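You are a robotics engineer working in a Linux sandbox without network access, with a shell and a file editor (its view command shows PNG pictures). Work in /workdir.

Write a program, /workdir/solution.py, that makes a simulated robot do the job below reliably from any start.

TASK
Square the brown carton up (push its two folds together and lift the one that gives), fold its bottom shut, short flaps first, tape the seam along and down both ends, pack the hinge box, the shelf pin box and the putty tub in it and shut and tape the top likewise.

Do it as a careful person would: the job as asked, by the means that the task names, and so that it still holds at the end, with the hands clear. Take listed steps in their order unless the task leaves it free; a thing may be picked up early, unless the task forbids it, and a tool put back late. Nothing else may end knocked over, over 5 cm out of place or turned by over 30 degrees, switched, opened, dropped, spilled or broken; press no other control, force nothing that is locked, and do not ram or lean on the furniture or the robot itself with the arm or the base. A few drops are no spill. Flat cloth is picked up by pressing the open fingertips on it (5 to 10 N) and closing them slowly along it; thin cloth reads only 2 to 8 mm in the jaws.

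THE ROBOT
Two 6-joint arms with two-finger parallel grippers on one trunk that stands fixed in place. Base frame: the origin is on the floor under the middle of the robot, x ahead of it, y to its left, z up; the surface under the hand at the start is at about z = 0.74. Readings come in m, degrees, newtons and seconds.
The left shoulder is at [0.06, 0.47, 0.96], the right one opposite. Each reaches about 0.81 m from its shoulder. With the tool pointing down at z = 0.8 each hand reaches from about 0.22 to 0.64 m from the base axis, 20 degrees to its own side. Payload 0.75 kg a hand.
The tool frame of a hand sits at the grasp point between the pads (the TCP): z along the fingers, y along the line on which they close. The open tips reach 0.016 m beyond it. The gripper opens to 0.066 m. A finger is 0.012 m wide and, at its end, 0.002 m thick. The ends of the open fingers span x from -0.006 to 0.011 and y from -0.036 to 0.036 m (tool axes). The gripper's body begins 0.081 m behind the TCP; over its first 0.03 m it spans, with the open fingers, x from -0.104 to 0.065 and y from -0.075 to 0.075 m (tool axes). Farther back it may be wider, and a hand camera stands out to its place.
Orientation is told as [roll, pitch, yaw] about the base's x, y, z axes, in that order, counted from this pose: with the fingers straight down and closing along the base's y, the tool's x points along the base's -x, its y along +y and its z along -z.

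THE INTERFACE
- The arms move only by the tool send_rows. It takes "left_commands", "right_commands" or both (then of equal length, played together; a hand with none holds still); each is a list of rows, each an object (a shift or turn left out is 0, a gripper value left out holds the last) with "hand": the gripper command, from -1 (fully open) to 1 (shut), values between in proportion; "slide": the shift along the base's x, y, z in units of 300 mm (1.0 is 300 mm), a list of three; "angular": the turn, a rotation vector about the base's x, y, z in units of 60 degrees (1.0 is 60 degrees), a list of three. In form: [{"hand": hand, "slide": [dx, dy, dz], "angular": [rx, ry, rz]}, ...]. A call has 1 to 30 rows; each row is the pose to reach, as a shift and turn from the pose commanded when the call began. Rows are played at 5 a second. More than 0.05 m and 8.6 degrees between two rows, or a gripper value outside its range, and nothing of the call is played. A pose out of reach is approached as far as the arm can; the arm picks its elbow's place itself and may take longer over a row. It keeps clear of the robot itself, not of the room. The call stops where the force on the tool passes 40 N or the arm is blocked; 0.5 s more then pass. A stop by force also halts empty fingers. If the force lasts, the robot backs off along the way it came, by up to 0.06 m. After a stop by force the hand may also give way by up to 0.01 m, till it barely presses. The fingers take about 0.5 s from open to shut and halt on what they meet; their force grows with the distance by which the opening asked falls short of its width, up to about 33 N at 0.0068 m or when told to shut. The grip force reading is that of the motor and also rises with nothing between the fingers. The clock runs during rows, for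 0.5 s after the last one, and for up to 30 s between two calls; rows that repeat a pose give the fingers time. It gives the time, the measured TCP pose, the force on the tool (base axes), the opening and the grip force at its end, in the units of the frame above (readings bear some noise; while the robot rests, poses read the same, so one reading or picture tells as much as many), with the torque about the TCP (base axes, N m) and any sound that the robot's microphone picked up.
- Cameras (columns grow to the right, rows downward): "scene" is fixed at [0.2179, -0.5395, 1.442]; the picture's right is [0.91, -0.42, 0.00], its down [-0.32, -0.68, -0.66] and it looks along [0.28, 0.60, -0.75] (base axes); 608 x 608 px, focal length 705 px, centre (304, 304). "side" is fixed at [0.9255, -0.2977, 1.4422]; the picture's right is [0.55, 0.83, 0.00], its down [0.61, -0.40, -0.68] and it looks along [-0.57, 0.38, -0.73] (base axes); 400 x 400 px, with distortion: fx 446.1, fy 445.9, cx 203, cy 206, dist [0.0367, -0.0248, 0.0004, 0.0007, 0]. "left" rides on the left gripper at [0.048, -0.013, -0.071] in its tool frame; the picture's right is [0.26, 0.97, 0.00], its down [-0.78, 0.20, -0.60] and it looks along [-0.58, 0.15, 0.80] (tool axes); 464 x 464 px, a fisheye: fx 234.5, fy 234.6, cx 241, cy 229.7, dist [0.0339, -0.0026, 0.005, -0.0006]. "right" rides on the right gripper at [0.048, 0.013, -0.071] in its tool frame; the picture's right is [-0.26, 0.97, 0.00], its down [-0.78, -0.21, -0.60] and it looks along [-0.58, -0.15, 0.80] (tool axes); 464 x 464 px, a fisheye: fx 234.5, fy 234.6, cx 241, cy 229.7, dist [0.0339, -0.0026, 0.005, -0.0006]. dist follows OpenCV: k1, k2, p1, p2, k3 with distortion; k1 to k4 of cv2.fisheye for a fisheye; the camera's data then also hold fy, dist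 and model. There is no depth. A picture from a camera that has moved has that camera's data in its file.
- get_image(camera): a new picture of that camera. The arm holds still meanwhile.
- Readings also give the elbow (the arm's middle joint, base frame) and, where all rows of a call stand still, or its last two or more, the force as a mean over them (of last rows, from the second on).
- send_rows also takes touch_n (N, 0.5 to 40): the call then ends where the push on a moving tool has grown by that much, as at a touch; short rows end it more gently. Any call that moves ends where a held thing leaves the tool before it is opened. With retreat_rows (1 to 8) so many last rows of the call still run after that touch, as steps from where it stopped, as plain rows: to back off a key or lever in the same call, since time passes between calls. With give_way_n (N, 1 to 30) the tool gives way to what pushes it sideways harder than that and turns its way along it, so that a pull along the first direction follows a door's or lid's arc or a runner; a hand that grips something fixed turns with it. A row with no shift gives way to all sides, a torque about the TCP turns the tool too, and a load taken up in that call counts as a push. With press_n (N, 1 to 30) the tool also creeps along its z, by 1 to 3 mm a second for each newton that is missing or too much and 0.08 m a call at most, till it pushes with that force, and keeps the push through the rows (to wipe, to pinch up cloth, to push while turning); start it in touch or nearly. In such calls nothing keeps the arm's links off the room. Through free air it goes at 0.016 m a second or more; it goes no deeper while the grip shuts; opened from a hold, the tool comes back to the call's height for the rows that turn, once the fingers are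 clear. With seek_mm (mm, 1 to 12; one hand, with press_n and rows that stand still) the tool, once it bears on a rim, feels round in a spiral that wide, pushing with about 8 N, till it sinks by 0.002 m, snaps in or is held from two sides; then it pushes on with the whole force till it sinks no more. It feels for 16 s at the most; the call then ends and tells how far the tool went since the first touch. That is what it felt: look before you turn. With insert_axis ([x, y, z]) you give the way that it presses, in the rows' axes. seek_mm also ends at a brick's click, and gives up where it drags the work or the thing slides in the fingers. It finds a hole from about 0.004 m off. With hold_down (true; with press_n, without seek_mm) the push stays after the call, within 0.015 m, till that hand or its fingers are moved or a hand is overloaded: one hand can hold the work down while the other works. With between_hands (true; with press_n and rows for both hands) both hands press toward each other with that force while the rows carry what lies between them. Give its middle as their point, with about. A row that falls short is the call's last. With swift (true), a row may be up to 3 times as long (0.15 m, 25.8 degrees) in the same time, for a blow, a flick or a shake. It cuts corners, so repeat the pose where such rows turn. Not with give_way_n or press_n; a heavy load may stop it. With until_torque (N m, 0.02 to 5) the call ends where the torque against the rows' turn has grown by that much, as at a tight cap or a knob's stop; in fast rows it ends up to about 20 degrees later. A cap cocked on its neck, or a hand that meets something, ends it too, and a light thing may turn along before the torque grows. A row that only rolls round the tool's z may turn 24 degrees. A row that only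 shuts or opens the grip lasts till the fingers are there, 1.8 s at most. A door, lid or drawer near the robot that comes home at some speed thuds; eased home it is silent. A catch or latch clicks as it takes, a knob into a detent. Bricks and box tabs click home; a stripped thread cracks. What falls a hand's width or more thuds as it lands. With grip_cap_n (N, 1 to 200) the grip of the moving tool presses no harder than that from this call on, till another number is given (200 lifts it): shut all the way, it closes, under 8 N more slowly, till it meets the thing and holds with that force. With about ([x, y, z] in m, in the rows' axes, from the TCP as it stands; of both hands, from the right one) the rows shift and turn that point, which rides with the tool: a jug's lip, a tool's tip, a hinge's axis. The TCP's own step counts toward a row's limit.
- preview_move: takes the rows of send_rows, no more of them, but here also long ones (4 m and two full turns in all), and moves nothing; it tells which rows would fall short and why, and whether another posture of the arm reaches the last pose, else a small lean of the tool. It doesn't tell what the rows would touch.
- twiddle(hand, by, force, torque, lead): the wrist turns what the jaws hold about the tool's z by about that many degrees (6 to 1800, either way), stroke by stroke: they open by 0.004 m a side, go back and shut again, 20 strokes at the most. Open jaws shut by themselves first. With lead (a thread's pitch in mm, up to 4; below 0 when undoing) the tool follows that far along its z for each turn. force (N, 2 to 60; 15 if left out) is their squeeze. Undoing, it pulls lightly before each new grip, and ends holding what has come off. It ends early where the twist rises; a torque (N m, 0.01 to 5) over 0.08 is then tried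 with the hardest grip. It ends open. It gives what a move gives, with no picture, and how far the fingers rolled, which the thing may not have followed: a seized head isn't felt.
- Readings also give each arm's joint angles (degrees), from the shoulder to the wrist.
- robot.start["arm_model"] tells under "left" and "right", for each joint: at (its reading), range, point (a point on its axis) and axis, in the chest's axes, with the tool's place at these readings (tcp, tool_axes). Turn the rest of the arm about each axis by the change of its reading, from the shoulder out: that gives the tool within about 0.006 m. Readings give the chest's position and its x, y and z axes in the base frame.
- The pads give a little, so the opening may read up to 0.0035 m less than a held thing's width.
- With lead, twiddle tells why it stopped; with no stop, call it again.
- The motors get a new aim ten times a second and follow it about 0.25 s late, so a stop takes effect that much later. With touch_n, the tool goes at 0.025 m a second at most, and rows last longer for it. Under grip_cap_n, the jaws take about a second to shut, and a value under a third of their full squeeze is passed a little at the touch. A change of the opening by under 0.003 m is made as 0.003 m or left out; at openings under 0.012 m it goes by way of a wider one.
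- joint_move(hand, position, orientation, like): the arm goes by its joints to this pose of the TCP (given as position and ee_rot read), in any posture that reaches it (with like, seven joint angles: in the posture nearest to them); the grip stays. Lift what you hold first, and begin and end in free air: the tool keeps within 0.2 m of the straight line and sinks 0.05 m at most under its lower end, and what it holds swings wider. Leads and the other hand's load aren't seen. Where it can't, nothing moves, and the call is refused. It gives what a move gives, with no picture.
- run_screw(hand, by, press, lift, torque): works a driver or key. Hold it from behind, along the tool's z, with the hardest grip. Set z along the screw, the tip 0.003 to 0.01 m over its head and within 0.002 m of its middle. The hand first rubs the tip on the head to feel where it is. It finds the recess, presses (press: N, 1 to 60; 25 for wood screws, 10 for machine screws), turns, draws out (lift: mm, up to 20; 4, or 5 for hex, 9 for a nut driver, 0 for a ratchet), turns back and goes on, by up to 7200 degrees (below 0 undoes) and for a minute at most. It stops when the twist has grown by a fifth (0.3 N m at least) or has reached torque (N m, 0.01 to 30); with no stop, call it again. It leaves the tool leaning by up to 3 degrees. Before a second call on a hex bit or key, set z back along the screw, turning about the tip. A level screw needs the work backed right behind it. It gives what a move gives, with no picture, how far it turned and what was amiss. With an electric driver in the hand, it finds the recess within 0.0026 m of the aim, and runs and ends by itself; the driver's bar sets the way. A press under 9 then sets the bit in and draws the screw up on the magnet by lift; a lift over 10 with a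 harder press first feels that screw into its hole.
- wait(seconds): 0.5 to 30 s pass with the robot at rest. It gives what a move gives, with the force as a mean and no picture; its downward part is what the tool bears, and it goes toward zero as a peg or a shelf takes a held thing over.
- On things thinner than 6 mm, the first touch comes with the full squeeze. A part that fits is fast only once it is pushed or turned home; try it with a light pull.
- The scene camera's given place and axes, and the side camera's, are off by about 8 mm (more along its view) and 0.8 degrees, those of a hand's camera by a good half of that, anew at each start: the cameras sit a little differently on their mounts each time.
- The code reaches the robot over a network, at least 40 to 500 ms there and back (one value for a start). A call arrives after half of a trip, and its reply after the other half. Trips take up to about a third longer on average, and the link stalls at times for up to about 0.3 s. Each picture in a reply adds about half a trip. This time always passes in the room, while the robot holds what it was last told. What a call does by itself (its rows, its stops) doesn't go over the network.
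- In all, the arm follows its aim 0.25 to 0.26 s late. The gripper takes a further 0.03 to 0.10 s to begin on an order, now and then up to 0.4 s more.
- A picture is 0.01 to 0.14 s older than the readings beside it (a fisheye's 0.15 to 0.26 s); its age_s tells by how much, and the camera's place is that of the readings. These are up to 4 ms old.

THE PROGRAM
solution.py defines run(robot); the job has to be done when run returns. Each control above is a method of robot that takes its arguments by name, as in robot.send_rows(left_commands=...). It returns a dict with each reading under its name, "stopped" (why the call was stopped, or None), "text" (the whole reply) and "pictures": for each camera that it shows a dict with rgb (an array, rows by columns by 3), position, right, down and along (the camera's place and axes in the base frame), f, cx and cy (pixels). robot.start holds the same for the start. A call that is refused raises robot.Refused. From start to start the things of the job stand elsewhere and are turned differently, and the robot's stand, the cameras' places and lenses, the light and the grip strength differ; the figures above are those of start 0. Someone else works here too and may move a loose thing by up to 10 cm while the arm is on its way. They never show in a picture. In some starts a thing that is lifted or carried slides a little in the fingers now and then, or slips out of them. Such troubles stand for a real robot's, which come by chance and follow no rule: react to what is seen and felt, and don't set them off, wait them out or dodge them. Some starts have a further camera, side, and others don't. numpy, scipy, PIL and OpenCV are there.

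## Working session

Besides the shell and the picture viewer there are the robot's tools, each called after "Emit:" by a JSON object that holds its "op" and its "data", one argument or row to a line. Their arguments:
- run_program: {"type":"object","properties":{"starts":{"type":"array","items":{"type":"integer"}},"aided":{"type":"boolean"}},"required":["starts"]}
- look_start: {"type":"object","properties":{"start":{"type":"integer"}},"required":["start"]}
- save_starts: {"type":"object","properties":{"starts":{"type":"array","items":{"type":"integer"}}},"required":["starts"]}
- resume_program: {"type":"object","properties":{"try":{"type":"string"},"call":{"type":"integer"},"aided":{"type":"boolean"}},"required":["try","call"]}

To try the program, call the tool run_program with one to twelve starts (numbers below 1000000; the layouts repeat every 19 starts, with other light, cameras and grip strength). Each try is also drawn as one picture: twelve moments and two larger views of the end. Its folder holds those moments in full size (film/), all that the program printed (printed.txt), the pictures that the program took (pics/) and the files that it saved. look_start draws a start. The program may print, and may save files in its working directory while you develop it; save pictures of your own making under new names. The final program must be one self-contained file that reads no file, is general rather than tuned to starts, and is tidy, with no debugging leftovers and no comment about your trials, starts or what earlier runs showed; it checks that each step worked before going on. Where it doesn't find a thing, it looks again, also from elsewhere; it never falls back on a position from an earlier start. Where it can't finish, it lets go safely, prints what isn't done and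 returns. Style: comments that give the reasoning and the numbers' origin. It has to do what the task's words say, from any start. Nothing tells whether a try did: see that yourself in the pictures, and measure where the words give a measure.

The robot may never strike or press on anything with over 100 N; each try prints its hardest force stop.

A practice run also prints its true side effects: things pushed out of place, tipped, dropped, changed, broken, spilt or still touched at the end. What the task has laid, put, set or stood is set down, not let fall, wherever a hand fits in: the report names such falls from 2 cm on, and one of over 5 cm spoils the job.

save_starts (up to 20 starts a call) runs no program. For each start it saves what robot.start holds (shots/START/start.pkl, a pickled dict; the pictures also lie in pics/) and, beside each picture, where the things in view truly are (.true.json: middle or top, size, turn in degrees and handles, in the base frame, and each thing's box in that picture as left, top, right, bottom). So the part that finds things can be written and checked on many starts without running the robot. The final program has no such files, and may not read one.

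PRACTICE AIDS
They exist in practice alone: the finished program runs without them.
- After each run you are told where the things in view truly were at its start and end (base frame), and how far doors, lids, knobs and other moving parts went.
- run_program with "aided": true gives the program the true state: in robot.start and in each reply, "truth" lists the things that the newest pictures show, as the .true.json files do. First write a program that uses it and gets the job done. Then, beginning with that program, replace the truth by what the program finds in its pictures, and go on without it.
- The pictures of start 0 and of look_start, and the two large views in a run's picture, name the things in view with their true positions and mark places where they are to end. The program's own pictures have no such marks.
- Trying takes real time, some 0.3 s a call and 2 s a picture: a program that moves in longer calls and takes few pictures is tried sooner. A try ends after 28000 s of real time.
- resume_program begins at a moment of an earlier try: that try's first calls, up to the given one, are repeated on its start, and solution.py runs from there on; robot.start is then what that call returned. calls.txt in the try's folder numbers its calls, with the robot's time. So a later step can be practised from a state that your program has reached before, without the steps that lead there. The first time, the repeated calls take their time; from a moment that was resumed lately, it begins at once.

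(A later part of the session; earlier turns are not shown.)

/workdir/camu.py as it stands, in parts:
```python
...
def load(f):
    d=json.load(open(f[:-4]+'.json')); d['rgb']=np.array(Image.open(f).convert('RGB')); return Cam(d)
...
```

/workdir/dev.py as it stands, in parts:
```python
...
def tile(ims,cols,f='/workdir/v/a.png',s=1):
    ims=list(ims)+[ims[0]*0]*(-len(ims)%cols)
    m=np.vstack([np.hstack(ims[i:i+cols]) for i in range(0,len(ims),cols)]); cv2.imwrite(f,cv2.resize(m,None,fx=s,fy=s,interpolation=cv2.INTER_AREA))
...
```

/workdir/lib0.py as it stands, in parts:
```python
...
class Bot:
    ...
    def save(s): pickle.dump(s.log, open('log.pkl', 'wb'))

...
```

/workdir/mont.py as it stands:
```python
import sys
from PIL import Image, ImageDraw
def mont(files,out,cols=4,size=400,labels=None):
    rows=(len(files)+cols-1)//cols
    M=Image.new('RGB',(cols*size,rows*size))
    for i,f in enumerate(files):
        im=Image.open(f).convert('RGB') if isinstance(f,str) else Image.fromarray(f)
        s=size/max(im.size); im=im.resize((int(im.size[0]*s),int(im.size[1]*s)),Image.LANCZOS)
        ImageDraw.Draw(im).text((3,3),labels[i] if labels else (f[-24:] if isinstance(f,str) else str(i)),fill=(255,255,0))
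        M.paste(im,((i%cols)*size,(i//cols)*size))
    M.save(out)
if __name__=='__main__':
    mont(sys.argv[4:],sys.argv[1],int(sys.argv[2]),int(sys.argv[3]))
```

```bash
cd /workdir && cat dbg/spy.py; echo ------; cat ex/f19.py; echo ------; cat ex/f18.py; echo -----; cat ex/f17.py; echo -----; cat ex/f15.py; echo ----; cat ex/f16.py; echo; cat mk.sh last.sh dry.py
```

```text
# ---- development only
import pickle, time, builtins, traceback
for _k, _v in list(globals().items()):
    if isinstance(_v, type) and _v.__module__ == __name__: _v.__module__ = 'builtins'; setattr(builtins, _k, _v)
np.set_printoptions(precision=3, suppress=True, linewidth=170)
class Spy:
    def __init__(s, robot):
        s.r = robot; s.start = robot.start; s.Refused = robot.Refused; s.n = 0; s.truth = {}; s.seen = set(); s.pics = []; s.calls = []; s.body = None; s.tag = ''; s.heard = []
        s.note(robot.start)
    def note(s, rep):
        T = {t['name'].replace('brown carton ', ''): t for t in rep.get('truth') or []}
        if T: s.truth.update(T); s.seen = set(T)
    def __getattr__(s, name):
        def f(**kw):
            rep = getattr(s.r, name)(**kw); s.n += 1; s.note(rep)
            if rep.get('stopped') and 'touch_n' not in kw: print(f'[{s.n}] STOP', rep['stopped'])
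            if rep.get('heard'): s.heard.append(rep['heard'])
            for k in rep:
                if k not in s.start and k not in ('taken', 'stops so far', 'heard') and not k.startswith('stopped') and 'mean force' not in k and 'joints allow' not in k: print(f'[{s.n}] KEY', k[:28], ':', str(rep[k])[:90]); assert 'reach' not in k or not STRICT
            if name == 'get_image':
                c = kw['camera']; a = s.body.arms.get(c)
                s.pics.append(dict(n=s.n, tag=s.tag, cam=c, data=rep['pictures'][c], joints=a and a.joints, error=a and a.error, truth=dict(s.truth), seen=s.seen, width=a and a.width, poses={h: a.pose for h, a in s.body.arms.items()}))
            elif 'left_position' in rep:
                s.last = rep
                s.calls.append(dict(n=s.n, rep={k: v for k, v in rep.items() if k not in ('pictures', 'text')}, arms={h: dict(a.__dict__) for h, a in s.body.arms.items()}))
            return rep
        return f
def mm(v): return '(' + ' '.join(f'{a * 1000:.0f}' for a in v) + ')'
def i3(v): return mm(np.array(v) / 1000)
def state(gun=False):
    T = {k: S.truth[k] for k in S.seen}; out = []
    for n, t in sorted(T.items(), key=lambda a: a[0].split()[::-1]):
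        if 'flap' in n and min(abs(t['now']), abs(t['now'] - 91), abs(t['now'] - 96)) > 1.5: out.append(''.join(w[0] for w in n.split()[:2]).upper() + f"={t['now']:.0f}")
    w = [t['now'] if n != 'back wall' else 180 - t['now'] for n, t in T.items() if 'wall' in n]
    if w: out.append(f'W={w[0]:.0f}')
    for n, t in sorted(T.items()):
        if 'now' not in t and n not in ('hinge box', 'shelf pin box', 'putty tub', 'returns board', 'carton leaflet', 'inside') and (gun or n != 'red tape gun') and 'goal' not in n:
            out.append(f"{n[-3:]}{mm(t.get('centre', ()))} y{t.get('yaw'):.0f} t{t.get('tilt')}")
    return ' '.join(out)
def st(tag='', hs=HANDS, gun=False):
    print(f'[{S.n}]', tag, ' '.join(h[0].upper() + mm(a.pose[0]) + 'e' + mm(a.pose[0] - a.aim[0]) + 'F' + i3(a.force) for h, a in S.body.arms.items() if h in hs), state(gun))
def pic(c='side'): return S.get_image(camera=c)
def mark(name, **more):
    pickle.dump(dict(n=S.n, arms={h: dict(a.__dict__) for h, a in S.body.arms.items()}, truth=S.truth, **more), open(f'mark_{name}.pkl', 'wb')); print(f'[{S.n}] MARK', name)
def run(robot):
    global S, M
    S = Spy(robot); b = S.body = Body(S); M = None
    if RESUME:
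        M = pickle.loads(RESUME); S.n = M['n']; S.truth = {**M['truth'], **S.truth}
        for h in HANDS: b.arms[h].__dict__.update(M['arms'][h])
        b.read(robot.start)
    try: main(b)
    except Exception as e: print('EXC', repr(e), [f'{f.name}:{f.lineno}' for f in traceback.extract_tb(e.__traceback__)][1:])
    finally:
        pickle.dump(S.pics, open('pics.pkl', 'wb')); pickle.dump(S.calls, open('calls.pkl', 'wb')); print(' ' * 3000 * (not DRY))
def gun_true(G0):
    t=S.truth['red tape gun']; c=np.array(t['centre']); h=np.array(t['handles'][0])
    def res(x):
        G=turn(x)@G0
        return np.r_[(G@vec(0.0931,0.0176,0)-(c-h))*1000, wrap(atan2(G[1,0],G[0,0])-t['yaw'])*math.hypot(G[0,0],G[1,0])*1.5, (acos(G[2,2])-t['tilt'])*1.5, x*0.005]
    G=turn(least_squares(res,np.ones(3)).x)@G0
    return Pose((h+c-G@vec(0.0931,0.0176,0))/2+G@vec(.2346,-.033,0),G)
def gt(tag=''):
    a=S.body.right; g=gun_true(a.pose.R)
    print(f'[{S.n}]',tag,'roller',mm(g.p),'e',mm(g.p-a.aim.p),'slip',mm(g.p-a.pose.p),i3(turn_of(a.pose.R.T@g.R)),'F',i3(a.force),'w',a.width,'' if 'red tape gun' in S.seen else 'STALE','' if state()==S.__dict__.get('was') else state()); S.was=state()
def carton_c(end='bottom'):
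    T=S.truth; f,k=vec(*T[f'front {end} flap']['pivot']),vec(*T[f'back {end} flap']['pivot']); a=T[f'front {end} flap']['axis']
    return (f+k)/2, wrap(atan2(a[1],a[0]),180)
_cf = Arm.command_for
def _command_for(a, pose):
    q0 = a.goal; out = _cf(a, pose); q = a.goal
    bad = q[2] < 25 or (q < JOINT_MIN + 2).any() or (q > JOINT_MAX - 2).any() or (np.abs(q - q0).max() > 40 and S.n > 2)
    if bad and getattr(S, '__dict__').get('warned') != S.n: S.warned = S.n; print(f'[{S.n + 1}] LIMIT', a.hand, i3(q0), i3(q), mm(pose.p))
    return out
Arm.command_for = _command_for
DRY = False
def world(*a, **k): pass
STRICT = True
def true_carton(c):
    if DRY: return c
    T = S.truth; w = [T[k]['centre'] for k in ('brown carton', 'back wall')] if {'brown carton', 'back wall'} <= S.seen else [T[k]['centre'] for k in ('left wall', 'right wall')]
    return c.at((*np.mean(w, 0)[:2], c.yaw + wrap(T['brown carton']['yaw'] - 90 - c.yaw, 180)))
def see(b, c, tag, **k):
    S.tag = tag; c = c._replace(**k)
    world('carton', c); overlook(b, c); c = true_carton(c); world('carton', c)
    if not DRY:
        for p in S.pics[-2:]: p['carton'] = tuple(c)
        print(f'[{S.n}]', tag, mm(c[:2]), round(c.yaw), state())
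    return c
def dry_start(b, flat):
    if not DRY: return survey(b)[0]
    for x, y, z, *t in SURVEY: b.move(**{h: Pose(vec(x, SIDE[h] * y, z), leaning(h, *t)) for h in HANDS})
    return flat
def g(tag, c):
    if DRY: return
    S.tag = 'g' + tag; S.body.look('right'); a = S.body.right; t = gun_true(a.pose.R); G = c.R.T @ t.R; s = state()
    print(f'[{S.n}]', tag, mm(c.R.T @ (t.p - c.rim - .002 * Z)), round(atan2(-G[1, 0], -G[2, 0])), 'slip', mm(c.R.T @ (t.p - a.pose.p)), 'F', i3(c.R.T @ a.force), *S.heard, '' if 'red tape gun' in S.seen else 'STALE', '' if s == S.__dict__.get('was') else s); S.was = s; S.heard = []
def do_tape(b, c):
    b.move(right=Pose(vec(.42, -.33, 1.02), leaning('right', 3, 0, 8))); S.tag = 'gun'; b.look('right')
    gun = Pose(vec(.515, FLAT[1] - .32, .769), turn(GYAW * Z)) if DRY else gun_true(np.eye(3)); world('roll')
    take_gun(b, gun); gt('stood'); S.tag = 'stood'; b.look('left'); b.look('right')
    b.move(right=[Pose(vec(.44, -.3, .86), b.right.aim.R, 3 * Z), on_seam(c, -.19, .03)]); gt('shown'); S.tag = 'shown'; b.look('left')
    if not DRY: b.right.steer(gun_true(b.right.pose.R))
    world('carton', c, 90, 90); tape(b, c); mark('taped', c=c, gun=gun)
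    lay_gun_down(b, gun); st('laid', (), True)
------
def main(b):
    c=M['c']
    if DRY and 'top' in sys.argv: c=c._replace(lower=90)
    def roll(*st): return b.move(.03,right=[on_seam(c,*s) for s in st])
    L=-47
    b.move(.08,right=on_seam(c,-.15,-.045,L)); b.settle('right')
    roll((-.126,-.045,L),(-.126,-.045,L,16)); g('press',c)
    for z in (-.035,-.025,-.015,-.005,.005):
        roll((-.126,z,L,16,-2)); g(str(z),c)
    pic('scene'); roll((-.126,.015,L,8,-2)); g('c1',c)
    roll((-0.126, 0.026, -30, 5, -2)); g('corner',c)
    roll((-0.103, 0.022, -15, 1, -1), (-0.103, 0.012, -5, 1, 10), (-0.05, 0.012, 0, 2, 10)); g('in',c); pic('scene')
------
def main(b):
    home,c=M['home'],M['c']
    do_tape(b,c); c=see(b,c,'taped',short=90,long=90); mark('done',home=home,c=c); world('carton')
    c=see(b,slide(b,c,home),'back'); world('carton'); c=see(b,tip_over(b,c,home),'lying2'); world('carton')
    c=see(b,tip_over(b,c,home),'upright'); mark('upright',home=home,c=c)
    if not DRY and abs(S.truth['brown carton']['centre'][2]-.793)>.005: return
    P=lambda x,z,l=15: c.pose(vec(x,0,z-c.rim[2]),leaning('left',0,0,-l))
    b.move(right=Pose(vec(.39,c.y-.27,1.05),leaning('right',45,0,6)),left=P(.02,.97)); b.settle('left')
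    for z in (.82,.80,.79,.78,.77):
        ok=b.move(.05,left=P(.028,z)); st(z,['left'])
        if b.left.pose.p[2]-z>.005: break
    pic('scene'); pic('right')
    for x in (.02,.014,.008,.002,-.004):
        b.move(.03,left=P(x,.80)); st(x,['left'])
    b.move(left=[P(.02,.8),P(.02,.97)])
-----
def main(b):
    home,c=M['home'],M['c']
    if DRY and 'top' in sys.argv: c=c._replace(lower=90)
    world('carton'); c=see(b,slide(b,c,(.38,-.035,40)),'swivel'); mark('swivel',home=home,c=c)
    do_tape(b,c); c=see(b,c,'taped',short=90,long=90); mark('done',home=home,c=c)
-----
def main(b):
    flat=dry_start(b,FLAT if DRY else 0)
    print(flat); square_up(b,flat); home=vec(.37,flat[1]+.035,0)
    c=see(b,Carton(.38,flat[1]+.08,0,True,0,0,0),'lying')
    if not DRY and S.truth['left wall']['now']<75: return
    mark('lying',home=home,c=c); world('carton'); c=see(b,tip_over(b,c,home),'up'); mark('up',home=home,c=c)
    world('carton',c,90); crease_short_flaps(b,c); c=see(b,c,'short',short=55); world('carton',c,90)
    catch_short_flaps(b,c); c=see(b,c,'caught',short=84,long=28)
    if not DRY and S.truth['front bottom flap']['now']<15: return
    world('carton',c,90,90); crease_long_flaps(b,c)
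    c=see(b,c,'roof',short=87,long=52); mark('roof',home=home,c=c)
----
def main(b):
    home,c=M['home'],M['c']
    c=see(b,slide(b,c,home),'lying'); world('carton'); c=see(b,tip_over(b,c,home),'up'); mark('up',home=home,c=c)
    if DRY:
        c=c._replace(short=90,long=90); world('carton'); c=see(b,tip_over(b,c,home),'up'); world('carton'); c=see(b,tip_over(b,c,home),'up')

#!/bin/bash
# ./mk.sh ex/eN.py [mark.pkl]
cd /workdir; (cat src/*.py dbg/spy.py; python3 -c "
import sys
print('RESUME =', repr(open(sys.argv[1],'rb').read()) if len(sys.argv)>1 else None)" $2; cat $1) > solution.py; python3 -m py_compile solution.py
[ -n "$2" ] && python3 -c "from dev import *;print('call',pickle.load(open('$2','rb'))['n'])"; true
#!/bin/bash
# usage: last.sh cols size  -> prints the newest run's text and makes v/a.png of its pictures
cd /workdir; D=$(ls -d runs/* | tail -1); echo $D; grep -v '^ *$' $D/printed.txt | cut -c1-${3:-230}
F=$(ls $D/pics/*.png 2>/dev/null | grep -v "/000_" | tail -${4:-99}); [ -n "$F" ] && python3 mont.py v/a.png ${1:-4} ${2:-400} $F
"""kinematic dry run of solution.py: python3 dry.py [-v]"""
import sys,pickle,copy
from scipy.spatial import cKDTree
exec(compile(open('/workdir/solution.py').read(),'solution.py','exec'))
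DRY=True
def box(lo,hi,d=.008):
    g=[np.linspace(a,b,max(2,int((b-a)/d)+2)) for a,b in zip(lo,hi)]
    P=np.stack(np.meshgrid(*g,indexing='ij'),-1); m=np.ones(P.shape[:3],bool); m[1:-1,1:-1,1:-1]=0; return P[m]
BODY={'rail':box((-.025,-.075,.095),(.025,.075,.125)),'bracket':np.r_[box((-.10,-.025,.105),(-.06,.025,.15)),box((-.12,-.025,.125),(-.03,.025,.155))],'cam':box((.025,-.025,.09),(.065,.025,.115)),'wrist':box((-.035,-.035,.125),(.035,.035,.24),.014)}
def cloud(a,w):
    p,R=forward(a.hand,a.goal+a.error[:6]); out=dict(BODY)
    out['finger']=np.array([(x,s*y,h) for h in np.arange(0,.091,.0075) for s in (1,-1) for x in np.linspace(max(-.002-.385*h,-.032),min(.009+.25*h,.03),4) for y in (w/2+.087*h,w/2+min(.003+.385*h,.025))])
    out={k:p+(v*(1,1,-1)+TIP*Z)@R.T for k,v in out.items()}
    q=a.goal; e=(SHOULDER+UPPER_ARM*(turn(q[0]*Z)@turn((q[1]+ELBOW_KINK-90)*Y))[:,0])*(1,-SIDE[a.hand],1); wr=p-WRIST_TO_TCP*R[:,2]
    F=axes(e-wr,Z+.01*X); out['fore']=wr+box((-.03,-.03,0),(.03,.03,.33),.02)@F.T
    if np.linalg.norm(a.point)>.1:
        G=R@a.frame; r=p+R@a.point; t=np.linspace(0,6.28,30)
        g=np.r_[box((-.06,-.011,-.015),(.06,.011,.015)),box((.222,-.045,-.027),(.247,-.005,.027)),*[np.c_[.129+.055*np.cos(t),.027+.055*np.sin(t),0*t+z] for z in (-.027,0,.027)]]
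        out['gun']=r+(g-ROLLER)@G.T
    return out
def carton_cloud(rim,short=None,long=None):
    short=rim.short if short is None else short; long=rim.long if long is None else long
    P=[box((-.0785,-.1135,-.051-rim.reaches[0]),(.0785,.1135,0),.005)]; P[0]=P[0][(abs(P[0][:,0])>.078)|(abs(P[0][:,1])>.113)]
    for s in (1,-1):
        for r in np.linspace(0,.076,14):
            P+=[np.array([(s*(.077-r*sin(long)),y,r*cos(long)) for y in np.linspace(-.107,.107,40)]),np.array([(x,s*(.112-r*sin(short)),r*cos(short)-.0035) for x in np.linspace(-.072,.072,28)])]
    return rim.rim+np.concatenate(P)@rim.R.T
WORLD={}
def world(name,*a,**k):
    if not a: WORLD.pop(name,0)
    else: WORLD[name]=cKDTree(carton_cloud(*a,**k) if name=='carton' else box(*a))
GYAW=float(([a[2:] for a in sys.argv if a[:2]=='g=']+[8])[0]); FLAT=vec(.38,float(([a[2:] for a in sys.argv if a[:2]=='y=']+[-.02])[0]),0); import warnings; warnings.simplefilter('ignore')
world('goods',(.22,FLAT[1]+.279,.74),(.56,.46,.792)); world('roll',(.3,-.45,.74),(.5,FLAT[1]-.213,.798))
log={}; W={'left':.066,'right':.066}; last={}
def note(k,v,lim):
    if v<lim: log[k]=min(log.get(k,9e9),v)
def check(a,pose):
    q0=a.goal; out=_cf(a,pose); q=a.goal; h=a.hand[0].upper()
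    qc=inverse(a.hand,*out,q)
    note(h+' elbow',min(q[2],qc[2]),42); note(h+' q6',abs(q[4]),10); note(h+' -step',-np.abs(q-q0).max()*(not fake.jumping),-22)
    for i,m in enumerate(np.minimum(q-JOINT_MIN,JOINT_MAX-q)):
        if i!=2: note(f'{h} lim{(1,2,4,5,6,7)[i]}',m,9)
    fake.clouds[a.hand].append(copy.copy(a))
    return out
Arm.command_for=check
class Fake:
    Refused=RuntimeError; jumping=False
    def __init__(s): s.start=pickle.load(open('shots/0/start.pkl','rb')); s.clouds={h:[] for h in HANDS}; s.t=0; s.start['truth']=None
    def reply(s,arms=None):
        r={'stopped':None}
        for h in HANDS:
            q=arms[h]['goal'] if arms else S.body.arms[h].goal; p,R=forward(h,q)
            r.update({h+'_position':p,h+'_ee_rot':Rotation.from_matrix(R@DOWN).as_euler('xyz',degrees=True),h+'_joint angles':np.insert(q,2,0),h+'_wrist_force':[0,0,0],h+'_width':W[h]})
        return r
    def scan(s):
        n=max(map(len,s.clouds.values())); s.t+=n/5+.7
        for i in sorted({*range(0,n,2),n-1}):
            C={h:cloud(s.clouds[h][i] if len(s.clouds[h])>i else S.body.arms[h],W[h]) for h in HANDS}
            T=cKDTree(np.concatenate(list(C['right'].values())))
            for k,P in C['left'].items(): note('hands:'+k,T.query(P,distance_upper_bound=.03)[0].min()*1000,22)
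            for h in HANDS:
                if not s.clouds[h]: continue
                for k,P in C[h].items():
                    t=h[0].upper()+k+'/'
                    if k!='finger': note(t+'table',(P[:,2].min()-TABLE)*1000,12)
                    note(t+'plate',np.maximum(P[:,0]-.17,P[:,2]-.83).min()*1000,12)
                    note(t+'placard',np.maximum(.61+(P[:,2]-.74)*.3-P[:,0],np.maximum(abs(P[:,1])-.26,P[:,2]-1.02)).min()*1000,12)
                    for w,T in WORLD.items():
                        if k!='finger': note(t+w,T.query(P,distance_upper_bound=.02)[0].min()*1000,9)
        if log or '-v' in sys.argv:
            f=sys._getframe(); names=[]
            while f:
                if f.f_code.co_filename=='solution.py' and f.f_code.co_name not in ('f','move','run','<module>','settle','jump','grip'): names.append(f'{f.f_code.co_name}:{f.f_lineno}')
                f=f.f_back
            print(f'<{S.n+1}>',' '.join(names[:2]),', '.join(f'{k} {v:.0f}' for k,v in log.items()),*([h[0].upper()+i3(a.goal) for h,a in S.body.arms.items() if s.clouds[h]] if '-v' in sys.argv else []))
        log.clear(); s.clouds={h:[] for h in HANDS}
    def send_rows(s,**k):
        for h in HANDS:
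            rows=k.get(h+'_commands',[]); prev=(np.zeros(3),np.eye(3))
            for r in rows:
                now=(vec(*r['slide'])*.3,turn(vec(*r['angular'])*60))
                note(h+' -rowmm',-np.linalg.norm(now[0]-prev[0])*1000,-47); note(h+' -rowdeg',-np.linalg.norm(turn_of(now[1]@prev[1].T)),-8.2); prev=now
                if 'hand' in r: W[h]=float(np.clip(.03-.04*r['hand'],0,.066))
        s.scan(); return s.reply()
    def joint_move(s,**k): log.pop(k['hand'][0].upper()+' -step',0); s.scan(); s.t+=3; return s.reply()
    def wait(s,seconds): s.t+=seconds; return s.reply()
    def get_image(s,camera): return {'pictures':s.start['pictures']}
fake=Fake()
if RESUME: fake.start.update(fake.reply(pickle.loads(RESUME)['arms']))
st=gt=mark=pic=lambda *a,**k:None
if __name__=='__main__':
    import os; os.chdir('/tmp'); run(fake); print('time',round(fake.t),'calls',S.n)
```

Emit:
{"op": "resume_program", "data": {
  "try": "048_start1",
  "call": 116,
  "aided": true
}}

```text
start 1: the program ran to its end; ended at 273 s after 23 calls; force stops 0; side effects: return carton back bottom is still touched; return carton front bottom is still touched; carton tape gun is still touched; picture: runs/049_start1/film.png
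truly, at the start (base frame, m): hinge box middle [0.431, 0.383, 0.77], turned -88.0 degrees; brown carton inside top [0.425, -0.045, 0.818], turned 90.0 degrees; shelf pin box middle [0.341, 0.374, 0.767], turned -80.0 degrees; putty tub middle [0.256, 0.366, 0.772], turned -84.0 degrees; brown carton left wall middle [0.38, -0.08, 0.748], turned to 2.0 degrees (shut 90.0, open 0.0); brown carton left top flap middle [0.295, -0.08, 0.748], turned to 0.0 degrees (shut 90.0, open 0.0); brown carton front top flap middle [0.291, -0.045, 0.742], turned to 0.0 degrees (shut 90.0, open 0.0); brown carton left bottom flap middle [0.465, -0.08, 0.748], turned to 0.0 degrees (shut 90.0, open 0.0); brown carton front bottom flap middle [0.469, -0.045, 0.742], turned to 0.0 degrees (shut 90.0, open 0.0); brown carton back wall middle [0.38, 0.105, 0.751], turned to 178.0 degrees (shut 90.0, open 0.0); brown carton back top flap middle [0.291, 0.105, 0.751], turned to 0.0 degrees (shut 90.0, open 0.0); brown carton back bottom flap middle [0.469, 0.105, 0.751], turned to 0.0 degrees (shut 90.0, open 0.0); brown carton right wall middle [0.38, 0.14, 0.744], turned to 2.0 degrees (shut 90.0, open 0.0); returns board middle [0.346, 0.375, 0.746], turned -84.0 degrees; brown carton right top flap middle [0.295, 0.14, 0.744], turned to -0.0 degrees (shut 90.0, open 0.0); red tape gun middle [0.398, -0.26, 0.769], turned 7.0 degrees
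truly, at the end (base frame, m): brown carton middle [0.442, 0.013, 0.866], turned 130.0 degrees; hinge box middle [0.431, 0.383, 0.77], turned -88.0 degrees; brown carton inside top [0.383, -0.036, 0.911], turned 130.0 degrees; shelf pin box middle [0.341, 0.374, 0.767], turned -80.0 degrees; putty tub middle [0.256, 0.366, 0.772], turned -84.0 degrees; brown carton front bottom flap middle [0.413, -0.011, 0.917], turned to 90.1 degrees (shut 90.0, open 0.0); brown carton back bottom flap middle [0.353, -0.06, 0.917], turned to 90.1 degrees (shut 90.0, open 0.0); brown carton right bottom flap middle [0.336, 0.021, 0.913], turned to 89.8 degrees (shut 90.0, open 0.0); brown carton left bottom flap middle [0.43, -0.092, 0.913], turned to 89.8 degrees (shut 90.0, open 0.0); red tape gun middle [0.463, -0.142, 1.046], turned -56.0 degrees; brown carton back wall middle [0.324, -0.085, 0.866], turned to 90.1 degrees (shut 90.0, open 0.0); brown carton right wall middle [0.311, 0.05, 0.866], turned to 89.9 degrees (shut 90.0, open 0.0); brown carton left wall middle [0.454, -0.122, 0.866], turned to 89.9 degrees (shut 90.0, open 0.0); brown carton front top flap middle [0.441, 0.013, 0.778], turned to 0.8 degrees (shut 90.0, open 0.0); brown carton back top flap middle [0.324, -0.085, 0.778], turned to 0.5 degrees (shut 90.0, open 0.0); brown carton right top flap middle [0.311, 0.05, 0.782], turned to -0.0 degrees (shut 90.0, open 0.0)
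truly, parts that move: brown carton left wall turns from 90 (shut) to 0 (open) degrees: 2 at the start, 2 to 89.9 on the way, 89.9 at the end; brown carton left top flap turns from 90 (shut) to 0 (open) degrees: 0 at the start, 0 to 0 on the way, 0 at the end; brown carton front top flap turns from 90 (shut) to 0 (open) degrees: 0 at the start, 0 to 1 on the way, 0.8 at the end; brown carton left bottom flap turns from 90 (shut) to 0 (open) degrees: 0 at the start, 0 to 89.8 on the way, 89.8 at the end; brown carton front bottom flap turns from 90 (shut) to 0 (open) degrees: 0 at the start, 0 to 90.1 on the way, 90.1 at the end; brown carton back wall turns from 90 (shut) to 0 (open) degrees: 178 at the start, 90.1 to 178 on the way, 90.1 at the end; brown carton back top flap turns from 90 (shut) to 0 (open) degrees: 0 at the start, 0 to 0.5 on the way, 0.5 at the end; brown carton back bottom flap turns from 90 (shut) to 0 (open) degrees: 0 at the start, 0 to 90.1 on the way, 90.1 at the end
```

```bash
cd /workdir && ./last.sh 4 400 200 12
```

```text
runs/049_start1
[121] press (-0 -125 -99) -32 slip (9 -19 -39) F (5 -9 -7)  W=90 ton(442 13 866) y130 t90
[123] -0.035 (-3 -124 -93) -31 slip (9 -20 -38) F (4 -10 -10)  
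[125] -0.025 (-5 -126 -87) -30 slip (9 -23 -40) F (5 -8 -10)  
[127] -0.015 (-6 -125 -75) -30 slip (9 -21 -39) F (6 -7 -10)  
[129] -0.005 (-9 -124 -66) -30 slip (8 -21 -39) F (4 -7 -10)  
[131] 0.005 (-7 -125 -55) -30 slip (9 -22 -39) F (1 -6 -9)  
[134] c1 (-3 -125 -31) -34 slip (10 -20 -39) F (1 -2 -9) rip  
[136] corner (-2 -126 -2) -22 slip (9 -17 -27) F (1 -1 -9)  
[138] in (-10 -126 -24) 17 slip (9 -43 -13) F (-6 -6 -5) rip  
```

View /workdir/v/a.png

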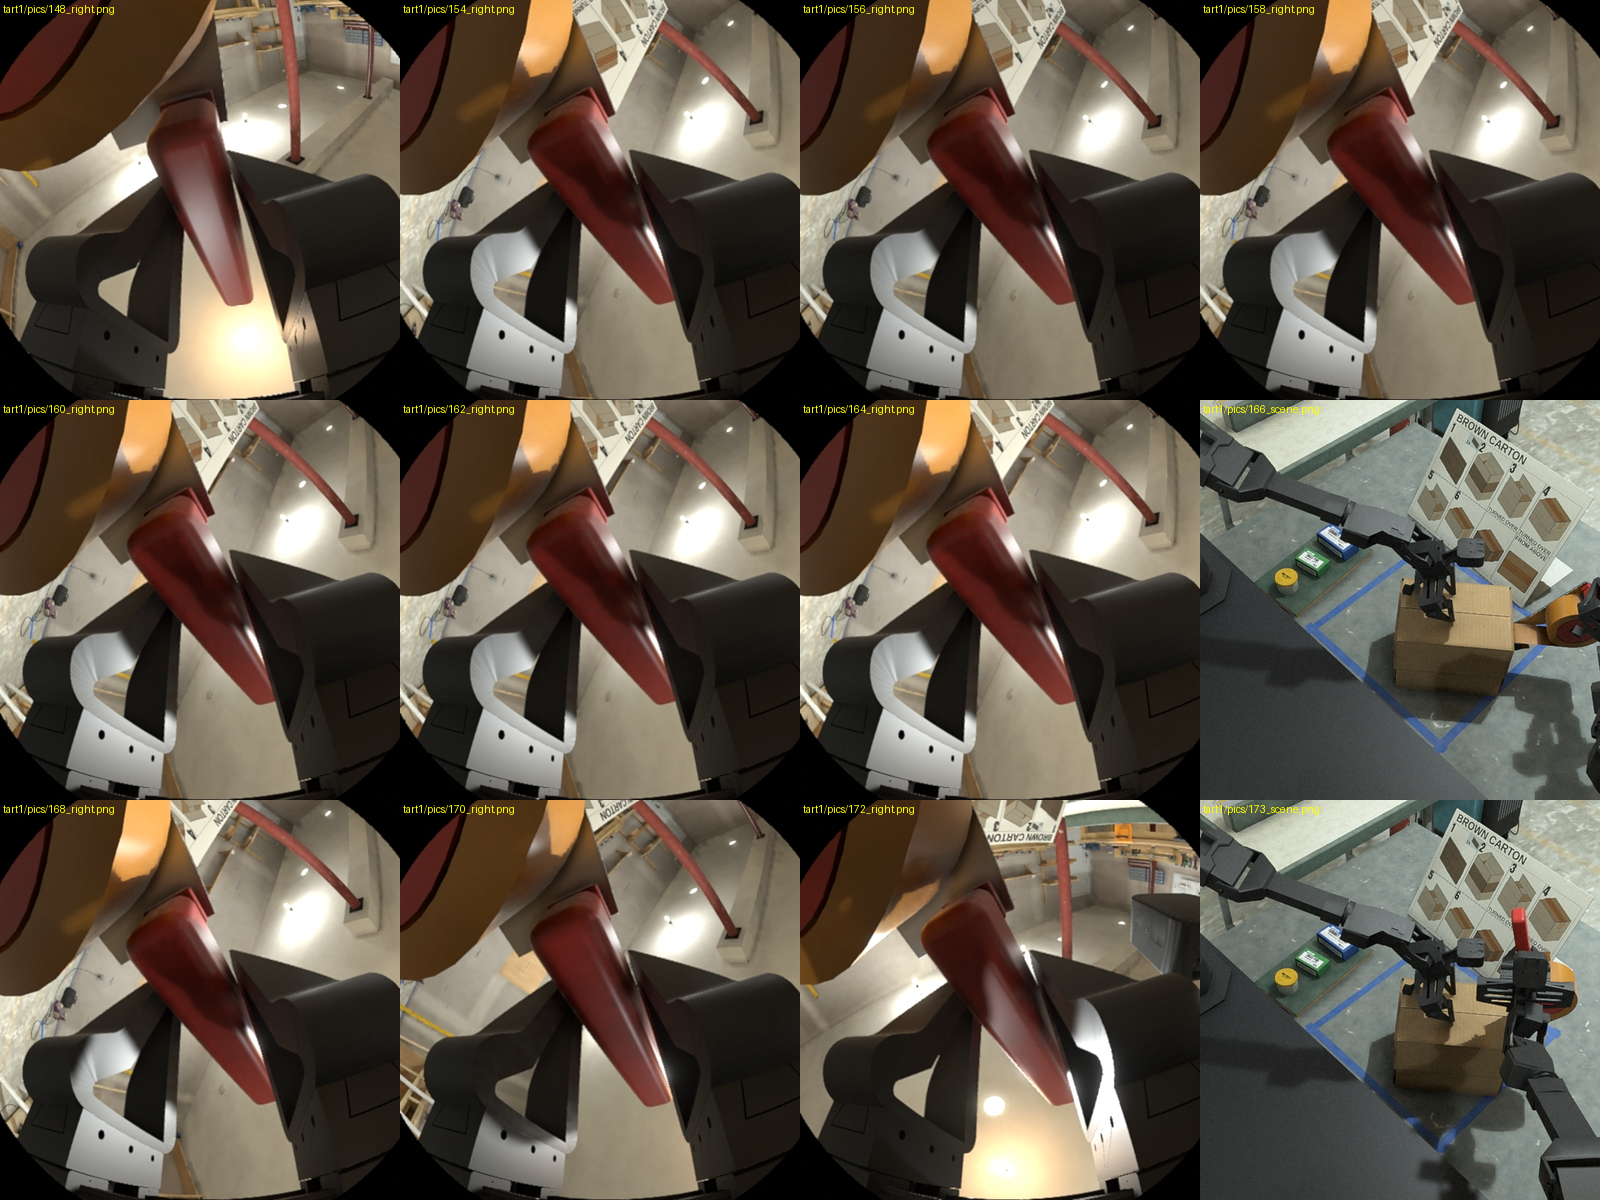

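```bash
cd /workdir && cat crop.py | head -20; ls runs/049_start1/film runs/049_start1; python3 -c "
from PIL import Image
a=Image.open('runs/049_start1/pics/166_scene.png').crop((400,240,608,448)).resize((700,700),Image.LANCZOS)
b=Image.open('runs/049_start1/pics/173_scene.png').crop((400,240,608,448)).resize((700,700),Image.LANCZOS)
m=Image.new('RGB',(1400,700)); m.paste(a,(0,0)); m.paste(b,(700,0)); m.save('v/b.png')"
```

```text
import cv2,glob,sys,numpy as np
d=sorted(glob.glob('/workdir/runs/*'))[-1]; n,x,y,w=map(int,sys.argv[1:5]); cam=sys.argv[5] if len(sys.argv)>5 else 'side'
F=sorted(glob.glob(d+f'/pics/*{cam}.png'))[-n:]; s=400 if n<=4 else 330
I=[cv2.resize(cv2.imread(f)[y:y+w,x:x+w],(s,s),interpolation=cv2.INTER_CUBIC) for f in F]; c=min(4,len(I)); I+=[I[0]*0]*(-len(I)%c)
cv2.imwrite('/workdir/v/a.png',np.vstack([np.hstack(I[i:i+c]) for i in range(0,len(I),c)]))
runs/049_start1:
calls.pkl
calls.txt
film
film.png
pics
pics.pkl
printed.txt
solution.py

runs/049_start1/film:
00_207s.png
01_220s.png
02_220s.png
03_235s.png
04_249s.png
05_249s.png
06_263s.png
07_263s.png
08_263s.png
09_272s.png
10_272s.png
11_273s.png
```

View /workdir/runs/049_start1/film.png

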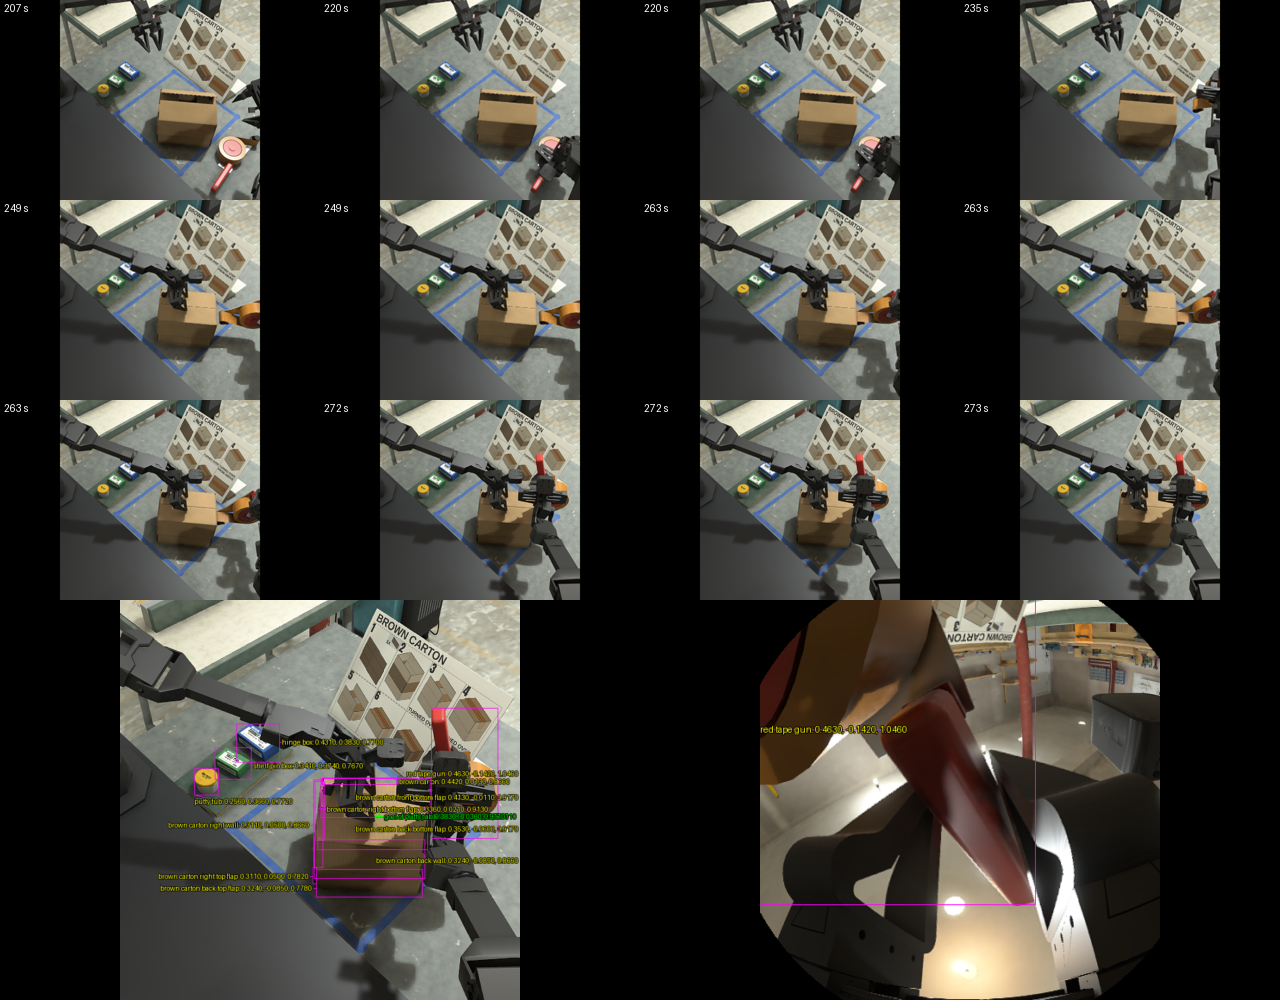

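View /workdir/v/b.png

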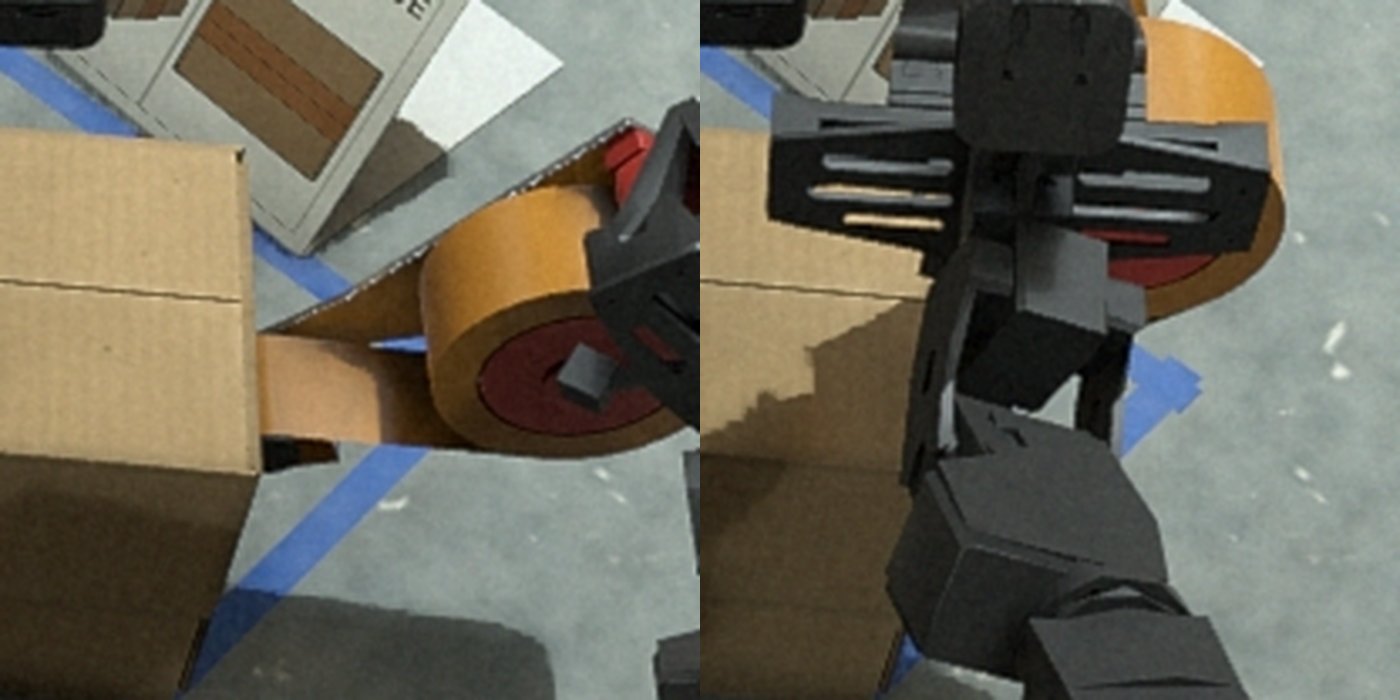

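```bash
cd /workdir && for r in 033 036 037 047 048; do echo == $r; grep -v '^ *$' runs/${r}_*/printed.txt | cut -c1-150 | head -16; done
```

```text
== 033
[157] (0, 8) roller (443 -121 862) e (2 2 -2) slip (4 -1 -1) (1 0 1) F (-1 -7 -2) w 0.0218  W=88 carton(418 21 866) y131.0 t90
[158] KEY heard : rip
[158] up roller (447 -118 887) e (6 6 -2) slip (9 1 -1) (4 1 1) F (4 -2 -8) w 0.0218  
[159] off roller (463 -142 903) e (6 0 -6) slip (8 0 -2) (2 1 1) F (2 1 -10) w 0.0218  
[161] away roller (470 -147 942) e (7 2 -7) slip (9 2 -2) (4 1 1) F (2 3 -8) w 0.0218  
== 036
[156] press (1 -124 -78) slip (5 -4 -3) F (5 -7 -7) [] W=88 carton(418 21 866) y131.0 t90
[157] -0.04 (3 -124 -55) slip (5 -6 -3) F (1 -4 -10) [] 
[158] -0.015 (4 -125 -32) slip (6 -7 -4) F (1 -6 -9) ['rip'] 
[159] corner (9 -118 6) slip (9 -7 -5) F (2 -3 -9) ['rip'] 
[160] over (8 -119 6) slip (9 -9 -6) F (7 -4 -3) ['rip'] 
[161] down (7 -118 6) slip (11 -9 -3) F (0 -5 2) [] 
[162] in (4 -118 7) slip (5 -32 -2) F (-3 -8 7) [] 
[163] MARK half
[164] left off (18 -37 -4) slip (24 1 -4) F (0 -0 -3) [] W=89 carton(364 112 866) y137.0 t90
[167] side (15 -37 -7) slip (21 1 -5) F (-1 -0 -2) [] BT=2 W=89 carton(365 110 868) y137.0 t90
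[168] -0.01 (29 -34 -15) slip (38 -7 -6) F (-5 -6 -4) [] BT=2 W=88 carton(364 110 867) y137.0 t90
[169] 0.03 (67 -31 -11) slip (71 -25 -2) F (-3 -9 -3) ['rip'] BT=3 W=88 carton(363 109 867) y137.0 t90
[170] 0.07 (66 -22 9) slip (66 -48 8) F (-2 -9 2) [] BT=3 W=88 carton(363 109 866) y137.0 t90
[171] 0.1 (58 26 16) slip (59 -45 15) F (-6 -9 0) [] BT=2 W=88 carton(364 110 866) y137.0 t90
[172] MARK edge
[173] lean (29 82 12) slip (34 -23 6) F (-4 -5 -0) ['snap'] 
== 037
[156] press (0 -125 -77) slip (4 -5 -2) F (2 -7 -7) [] W=88 carton(418 21 866) y131.0 t90
[157] -0.04 (1 -125 -58) slip (5 -8 -6) F (1 -4 -10) [] 
[158] -0.015 (4 -125 -34) slip (7 -7 -6) F (2 -5 -9) ['rip'] 
[159] corner (15 -103 24) slip (17 -4 -3) F (2 -1 -9) ['rip'] 
[160] over (13 -102 14) slip (16 -6 -4) F (8 -0 -5) [] 
[161] down (14 -92 12) slip (16 3 0) F (0 -2 9) ['rip'] 
[162] in (8 -34 11) slip (9 6 0) F (-3 -2 5) ['rip, rip'] 
[163] MARK half
[164] left off (7 -34 11) slip (8 6 0) F (-3 -2 4) [] 
[167] side (7 -33 11) slip (8 6 1) F (-3 -1 4) [] BT=2 W=88 carton(418 20 866) y131.0 t90
[168] -0.01 (6 6 11) slip (8 5 1) F (-3 -2 7) ['rip'] 
[169] 0.03 (6 46 11) slip (8 7 1) F (-3 -4 6) ['rip'] 
[170] 0.07 (1 78 11) slip (3 7 -2) F (-2 -3 8) ['rip'] 
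[171] 0.1 (-6 95 12) slip (-4 0 -1) F (-3 -4 7) ['rip'] BT=2 W=88 carton(417 20 866) y131.0 t90
[172] MARK edge
[173] lean (-8 99 12) slip (-5 -1 -2) F (-4 -4 2) [] BT=3 W=88 carton(417 19 866) y131.0 t90
== 047
[95] swivel (383 -36) 40 BB=50 FB=50 LB=87 RB=87 W=90 ton(442 14 866) y130 t90
[95] MARK swivel
[105] stood roller (403 -330 756) e (3 10 -2) slip (5 10 -2) (1 3 1) F (2 0 -4) w 0.0218  BB=50 FB=50 LB=87 RB=87 W=90 ton(442 14 866) y130 t90
[108] shown roller (510 -174 946) e (5 7 -4) slip (10 7 -2) (1 4 1) F (-5 -3 -4) w 0.0218  
[112] held (8 -187 26) 0 slip (-2 1 0) F (-4 1 -4)  W=90 ton(442 13 866) y130 t90
[118] press (6 -126 -84) -28 slip (8 -10 -10) F (5 -8 -7)  
[119] corner (18 -97 25) -26 slip (19 1 -3) F (2 -1 -10) rip  
[120] in (13 -34 12) -4 slip (15 6 -1) F (-3 -3 7) rip, rip  
[124] edge (-6 96 10) 29 slip (-3 1 -2) F (-4 -5 6) rip, rip, rip, rip  
[126] round (-14 128 -36) 53 slip (-23 18 -15) F (1 5 -2) rip  W=90 ton(443 12 866) y130 t90
[127] end (-19 128 -63) 48 slip (-25 21 -14) F (1 5 -2)  
[128] cut (-19 132 -67) 39 slip (-25 23 -10) F (6 10 -7) snap  
[129] up (-26 164 33) 40 slip (-24 21 -11) F (0 1 -8)  
[131] MARK taped
[137] laid  W=90 ton(454 51 925) y132 t106
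[140] taped (373 136) 52 W=90 ton(425 189 982) y142 t106
== 048
[104] stood roller (402 -329 755) e (2 11 -3) slip (5 11 -1) (3 3 0) F (3 -1 -4) w 0.0218  BB=50 FB=50 LB=87 RB=87 W=90 ton(442 14 866) y130 t90
[107] shown roller (504 -175 948) e (9 14 -2) slip (12 11 -1) (5 4 0) F (-5 -2 -4) w 0.0218  
[116] held (5 -186 29) 0 slip (-0 1 0) F (-5 0 -4)  FB=89 W=90 ton(442 13 866) y130 t90
[120] press (-3 -126 -87) -28 slip (2 -11 -12) F (4 -8 -8)  W=90 ton(442 13 866) y130 t90
[122] corner (5 -97 25) -26 slip (19 1 -3) F (1 -1 -9) rip  
[124] in (8 -37 12) -3 slip (17 2 -2) F (-2 -2 7) snap, rip, rip  
[129] edge (3 94 10) 30 slip (3 -2 -1) F (-3 -4 7) rip rip, rip, rip, rip  
[132] round (9 125 -36) 54 slip (-3 10 -14) F (1 4 -2) rip  W=90 ton(443 12 866) y130 t90
[134] end (5 127 -69) 49 slip (-5 14 -15) F (3 8 -4) rip  
[136] cut (7 128 -68) 40 slip (-5 16 -13) F (7 12 -6) snap  
[138] up (1 160 30) 40 slip (-3 17 -13) F (2 2 -8)  
[140] MARK taped
[145] LIMIT right (29 23 119 -173 -40 19) (29 21 119 -173 -42 19) (352 -287 774)
[146] laid  W=90 ton(444 11 866) y130 t90
[149] taped (384 -38) 40 W=90 ton(444 11 866) y130 t90
[149] MARK done
```

```bash
cd /workdir && cat dev.py; python3 - <<'E'
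from dev import *
for r in ('047_start1','048_start1'):
    P=pickle.load(open(f'runs/{r}/pics.pkl','rb'))
    print(r,[(i,p['tag'],p['cam'][0]) for i,p in enumerate(P)])
E
ls runs/039*/pics runs/038*/pics runs/037*/pics runs/033*/pics
```

```text
import glob,pickle,sys,time
for f in sorted(glob.glob('/workdir/src/*.py')): exec(compile(open(f).read(),f,'exec'))
import builtins
for _k, _v in list(globals().items()):
    if isinstance(_v, type) and _v.__module__ == __name__: _v.__module__ = 'builtins'; setattr(builtins, _k, _v)
np.set_printoptions(precision=2,suppress=True,linewidth=170)
def rpy2R(rpy): return Rotation.from_euler('xyz', rpy, degrees=True).as_matrix() @ DOWN
def img(v): return np.ascontiguousarray(np.clip(v.rgb*140,0,255).astype(np.uint8)[...,::-1])
def tile(ims,cols,f='/workdir/v/a.png',s=1):
    ims=list(ims)+[ims[0]*0]*(-len(ims)%cols)
    m=np.vstack([np.hstack(ims[i:i+cols]) for i in range(0,len(ims),cols)]); cv2.imwrite(f,cv2.resize(m,None,fx=s,fy=s,interpolation=cv2.INTER_AREA))
def path_q(hand, poses, q0=None):
    q = vec(40,0,90,0,80,30) if q0 is None else q0; out=[]; far=0
    P=[poses[0]]
    for a,b in zip(poses,poses[1:]): P+=between(a,b,max(1,int(max(np.linalg.norm(turn_of(b.R@a.R.T))/2,np.linalg.norm(a.p-b.p)/.01))))
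    for p in P:
        q=inverse(hand,p.p-TIP*p.R[:,2],p.R,q); out.append(q); far=max(far,np.linalg.norm(forward(hand,q)[0]-(p.p-TIP*p.R[:,2])))
    return np.array(out),far
def show_q(tag,hand,poses,q0=None):
    Q,far=path_q(hand,poses,q0)
    print(tag,hand[0],'start',Q[0].round(),'end',Q[-1].round(),'margin',np.minimum(Q-JOINT_MIN,JOINT_MAX-Q).min(0).round(),'min|q6|',np.abs(Q[:,4]).min().round(),'step',np.abs(np.diff(Q,axis=0)).max().round(),'FAR' if far>1e-4 else '')
    return Q[-1]
047_start1 [(0, 'swivel', 'l'), (1, 'swivel', 'r'), (2, 'gun', 'r'), (3, 'pregun', 'r'), (4, 'stood', 'l'), (5, 'stood', 'r'), (6, 'shown', 'l'), (7, 'astride', 'l'), (8, 'taped', 'l'), (9, 'taped', 'r')]
048_start1 [(0, 'gun', 'r'), (1, 'pregun', 'r'), (2, 'stood', 'l'), (3, 'stood', 'r'), (4, 'shown', 'l'), (5, 'astride', 'l'), (6, 'gheld', 'r'), (7, 'gpress', 'r'), (8, 'gcorner', 'r'), (9, 'gin', 'r'), (10, 'gedge', 'r'), (11, 'ground', 'r'), (12, 'gend', 'r'), (13, 'gcut', 'r'), (14, 'gup', 'r'), (15, 'taped', 'l'), (16, 'taped', 'r'), (17, 'back', 'l'), (18, 'back', 'r'), (19, 'lying2', 'l'), (20, 'lying2', 'r'), (21, 'upright', 'l'), (22, 'upright', 'r'), (23, 'upright', 's'), (24, 'upright', 'r')]
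runs/033_start0/pics:
200_side.json
200_side.png
202_side.json
202_side.png
203_scene.json
203_scene.png

runs/037_start0/pics:
204_side.json
204_side.png
206_side.json
206_side.png
214_side.json
214_side.png
220_side.json
220_side.png
223_side.json
223_side.png

runs/038_start0/pics:
215_side.json
215_side.png
227_side.json
227_side.png

runs/039_start0/pics:
240_left.json
240_left.png
```

```bash
cd /workdir && python3 - <<'E'
from dev import *
A=pickle.load(open('runs/047_start1/pics.pkl','rb')); B=pickle.load(open('runs/048_start1/pics.pkl','rb'))
ims=[np.ascontiguousarray(np.asarray(p['data']['rgb'])[0:240,110:350,::-1]) for p in [A[8],A[9]]+B[15:21]]
tile([cv2.resize(i,(400,400),interpolation=cv2.INTER_CUBIC) for i in ims],4)
E
```

```text
(no output)
```

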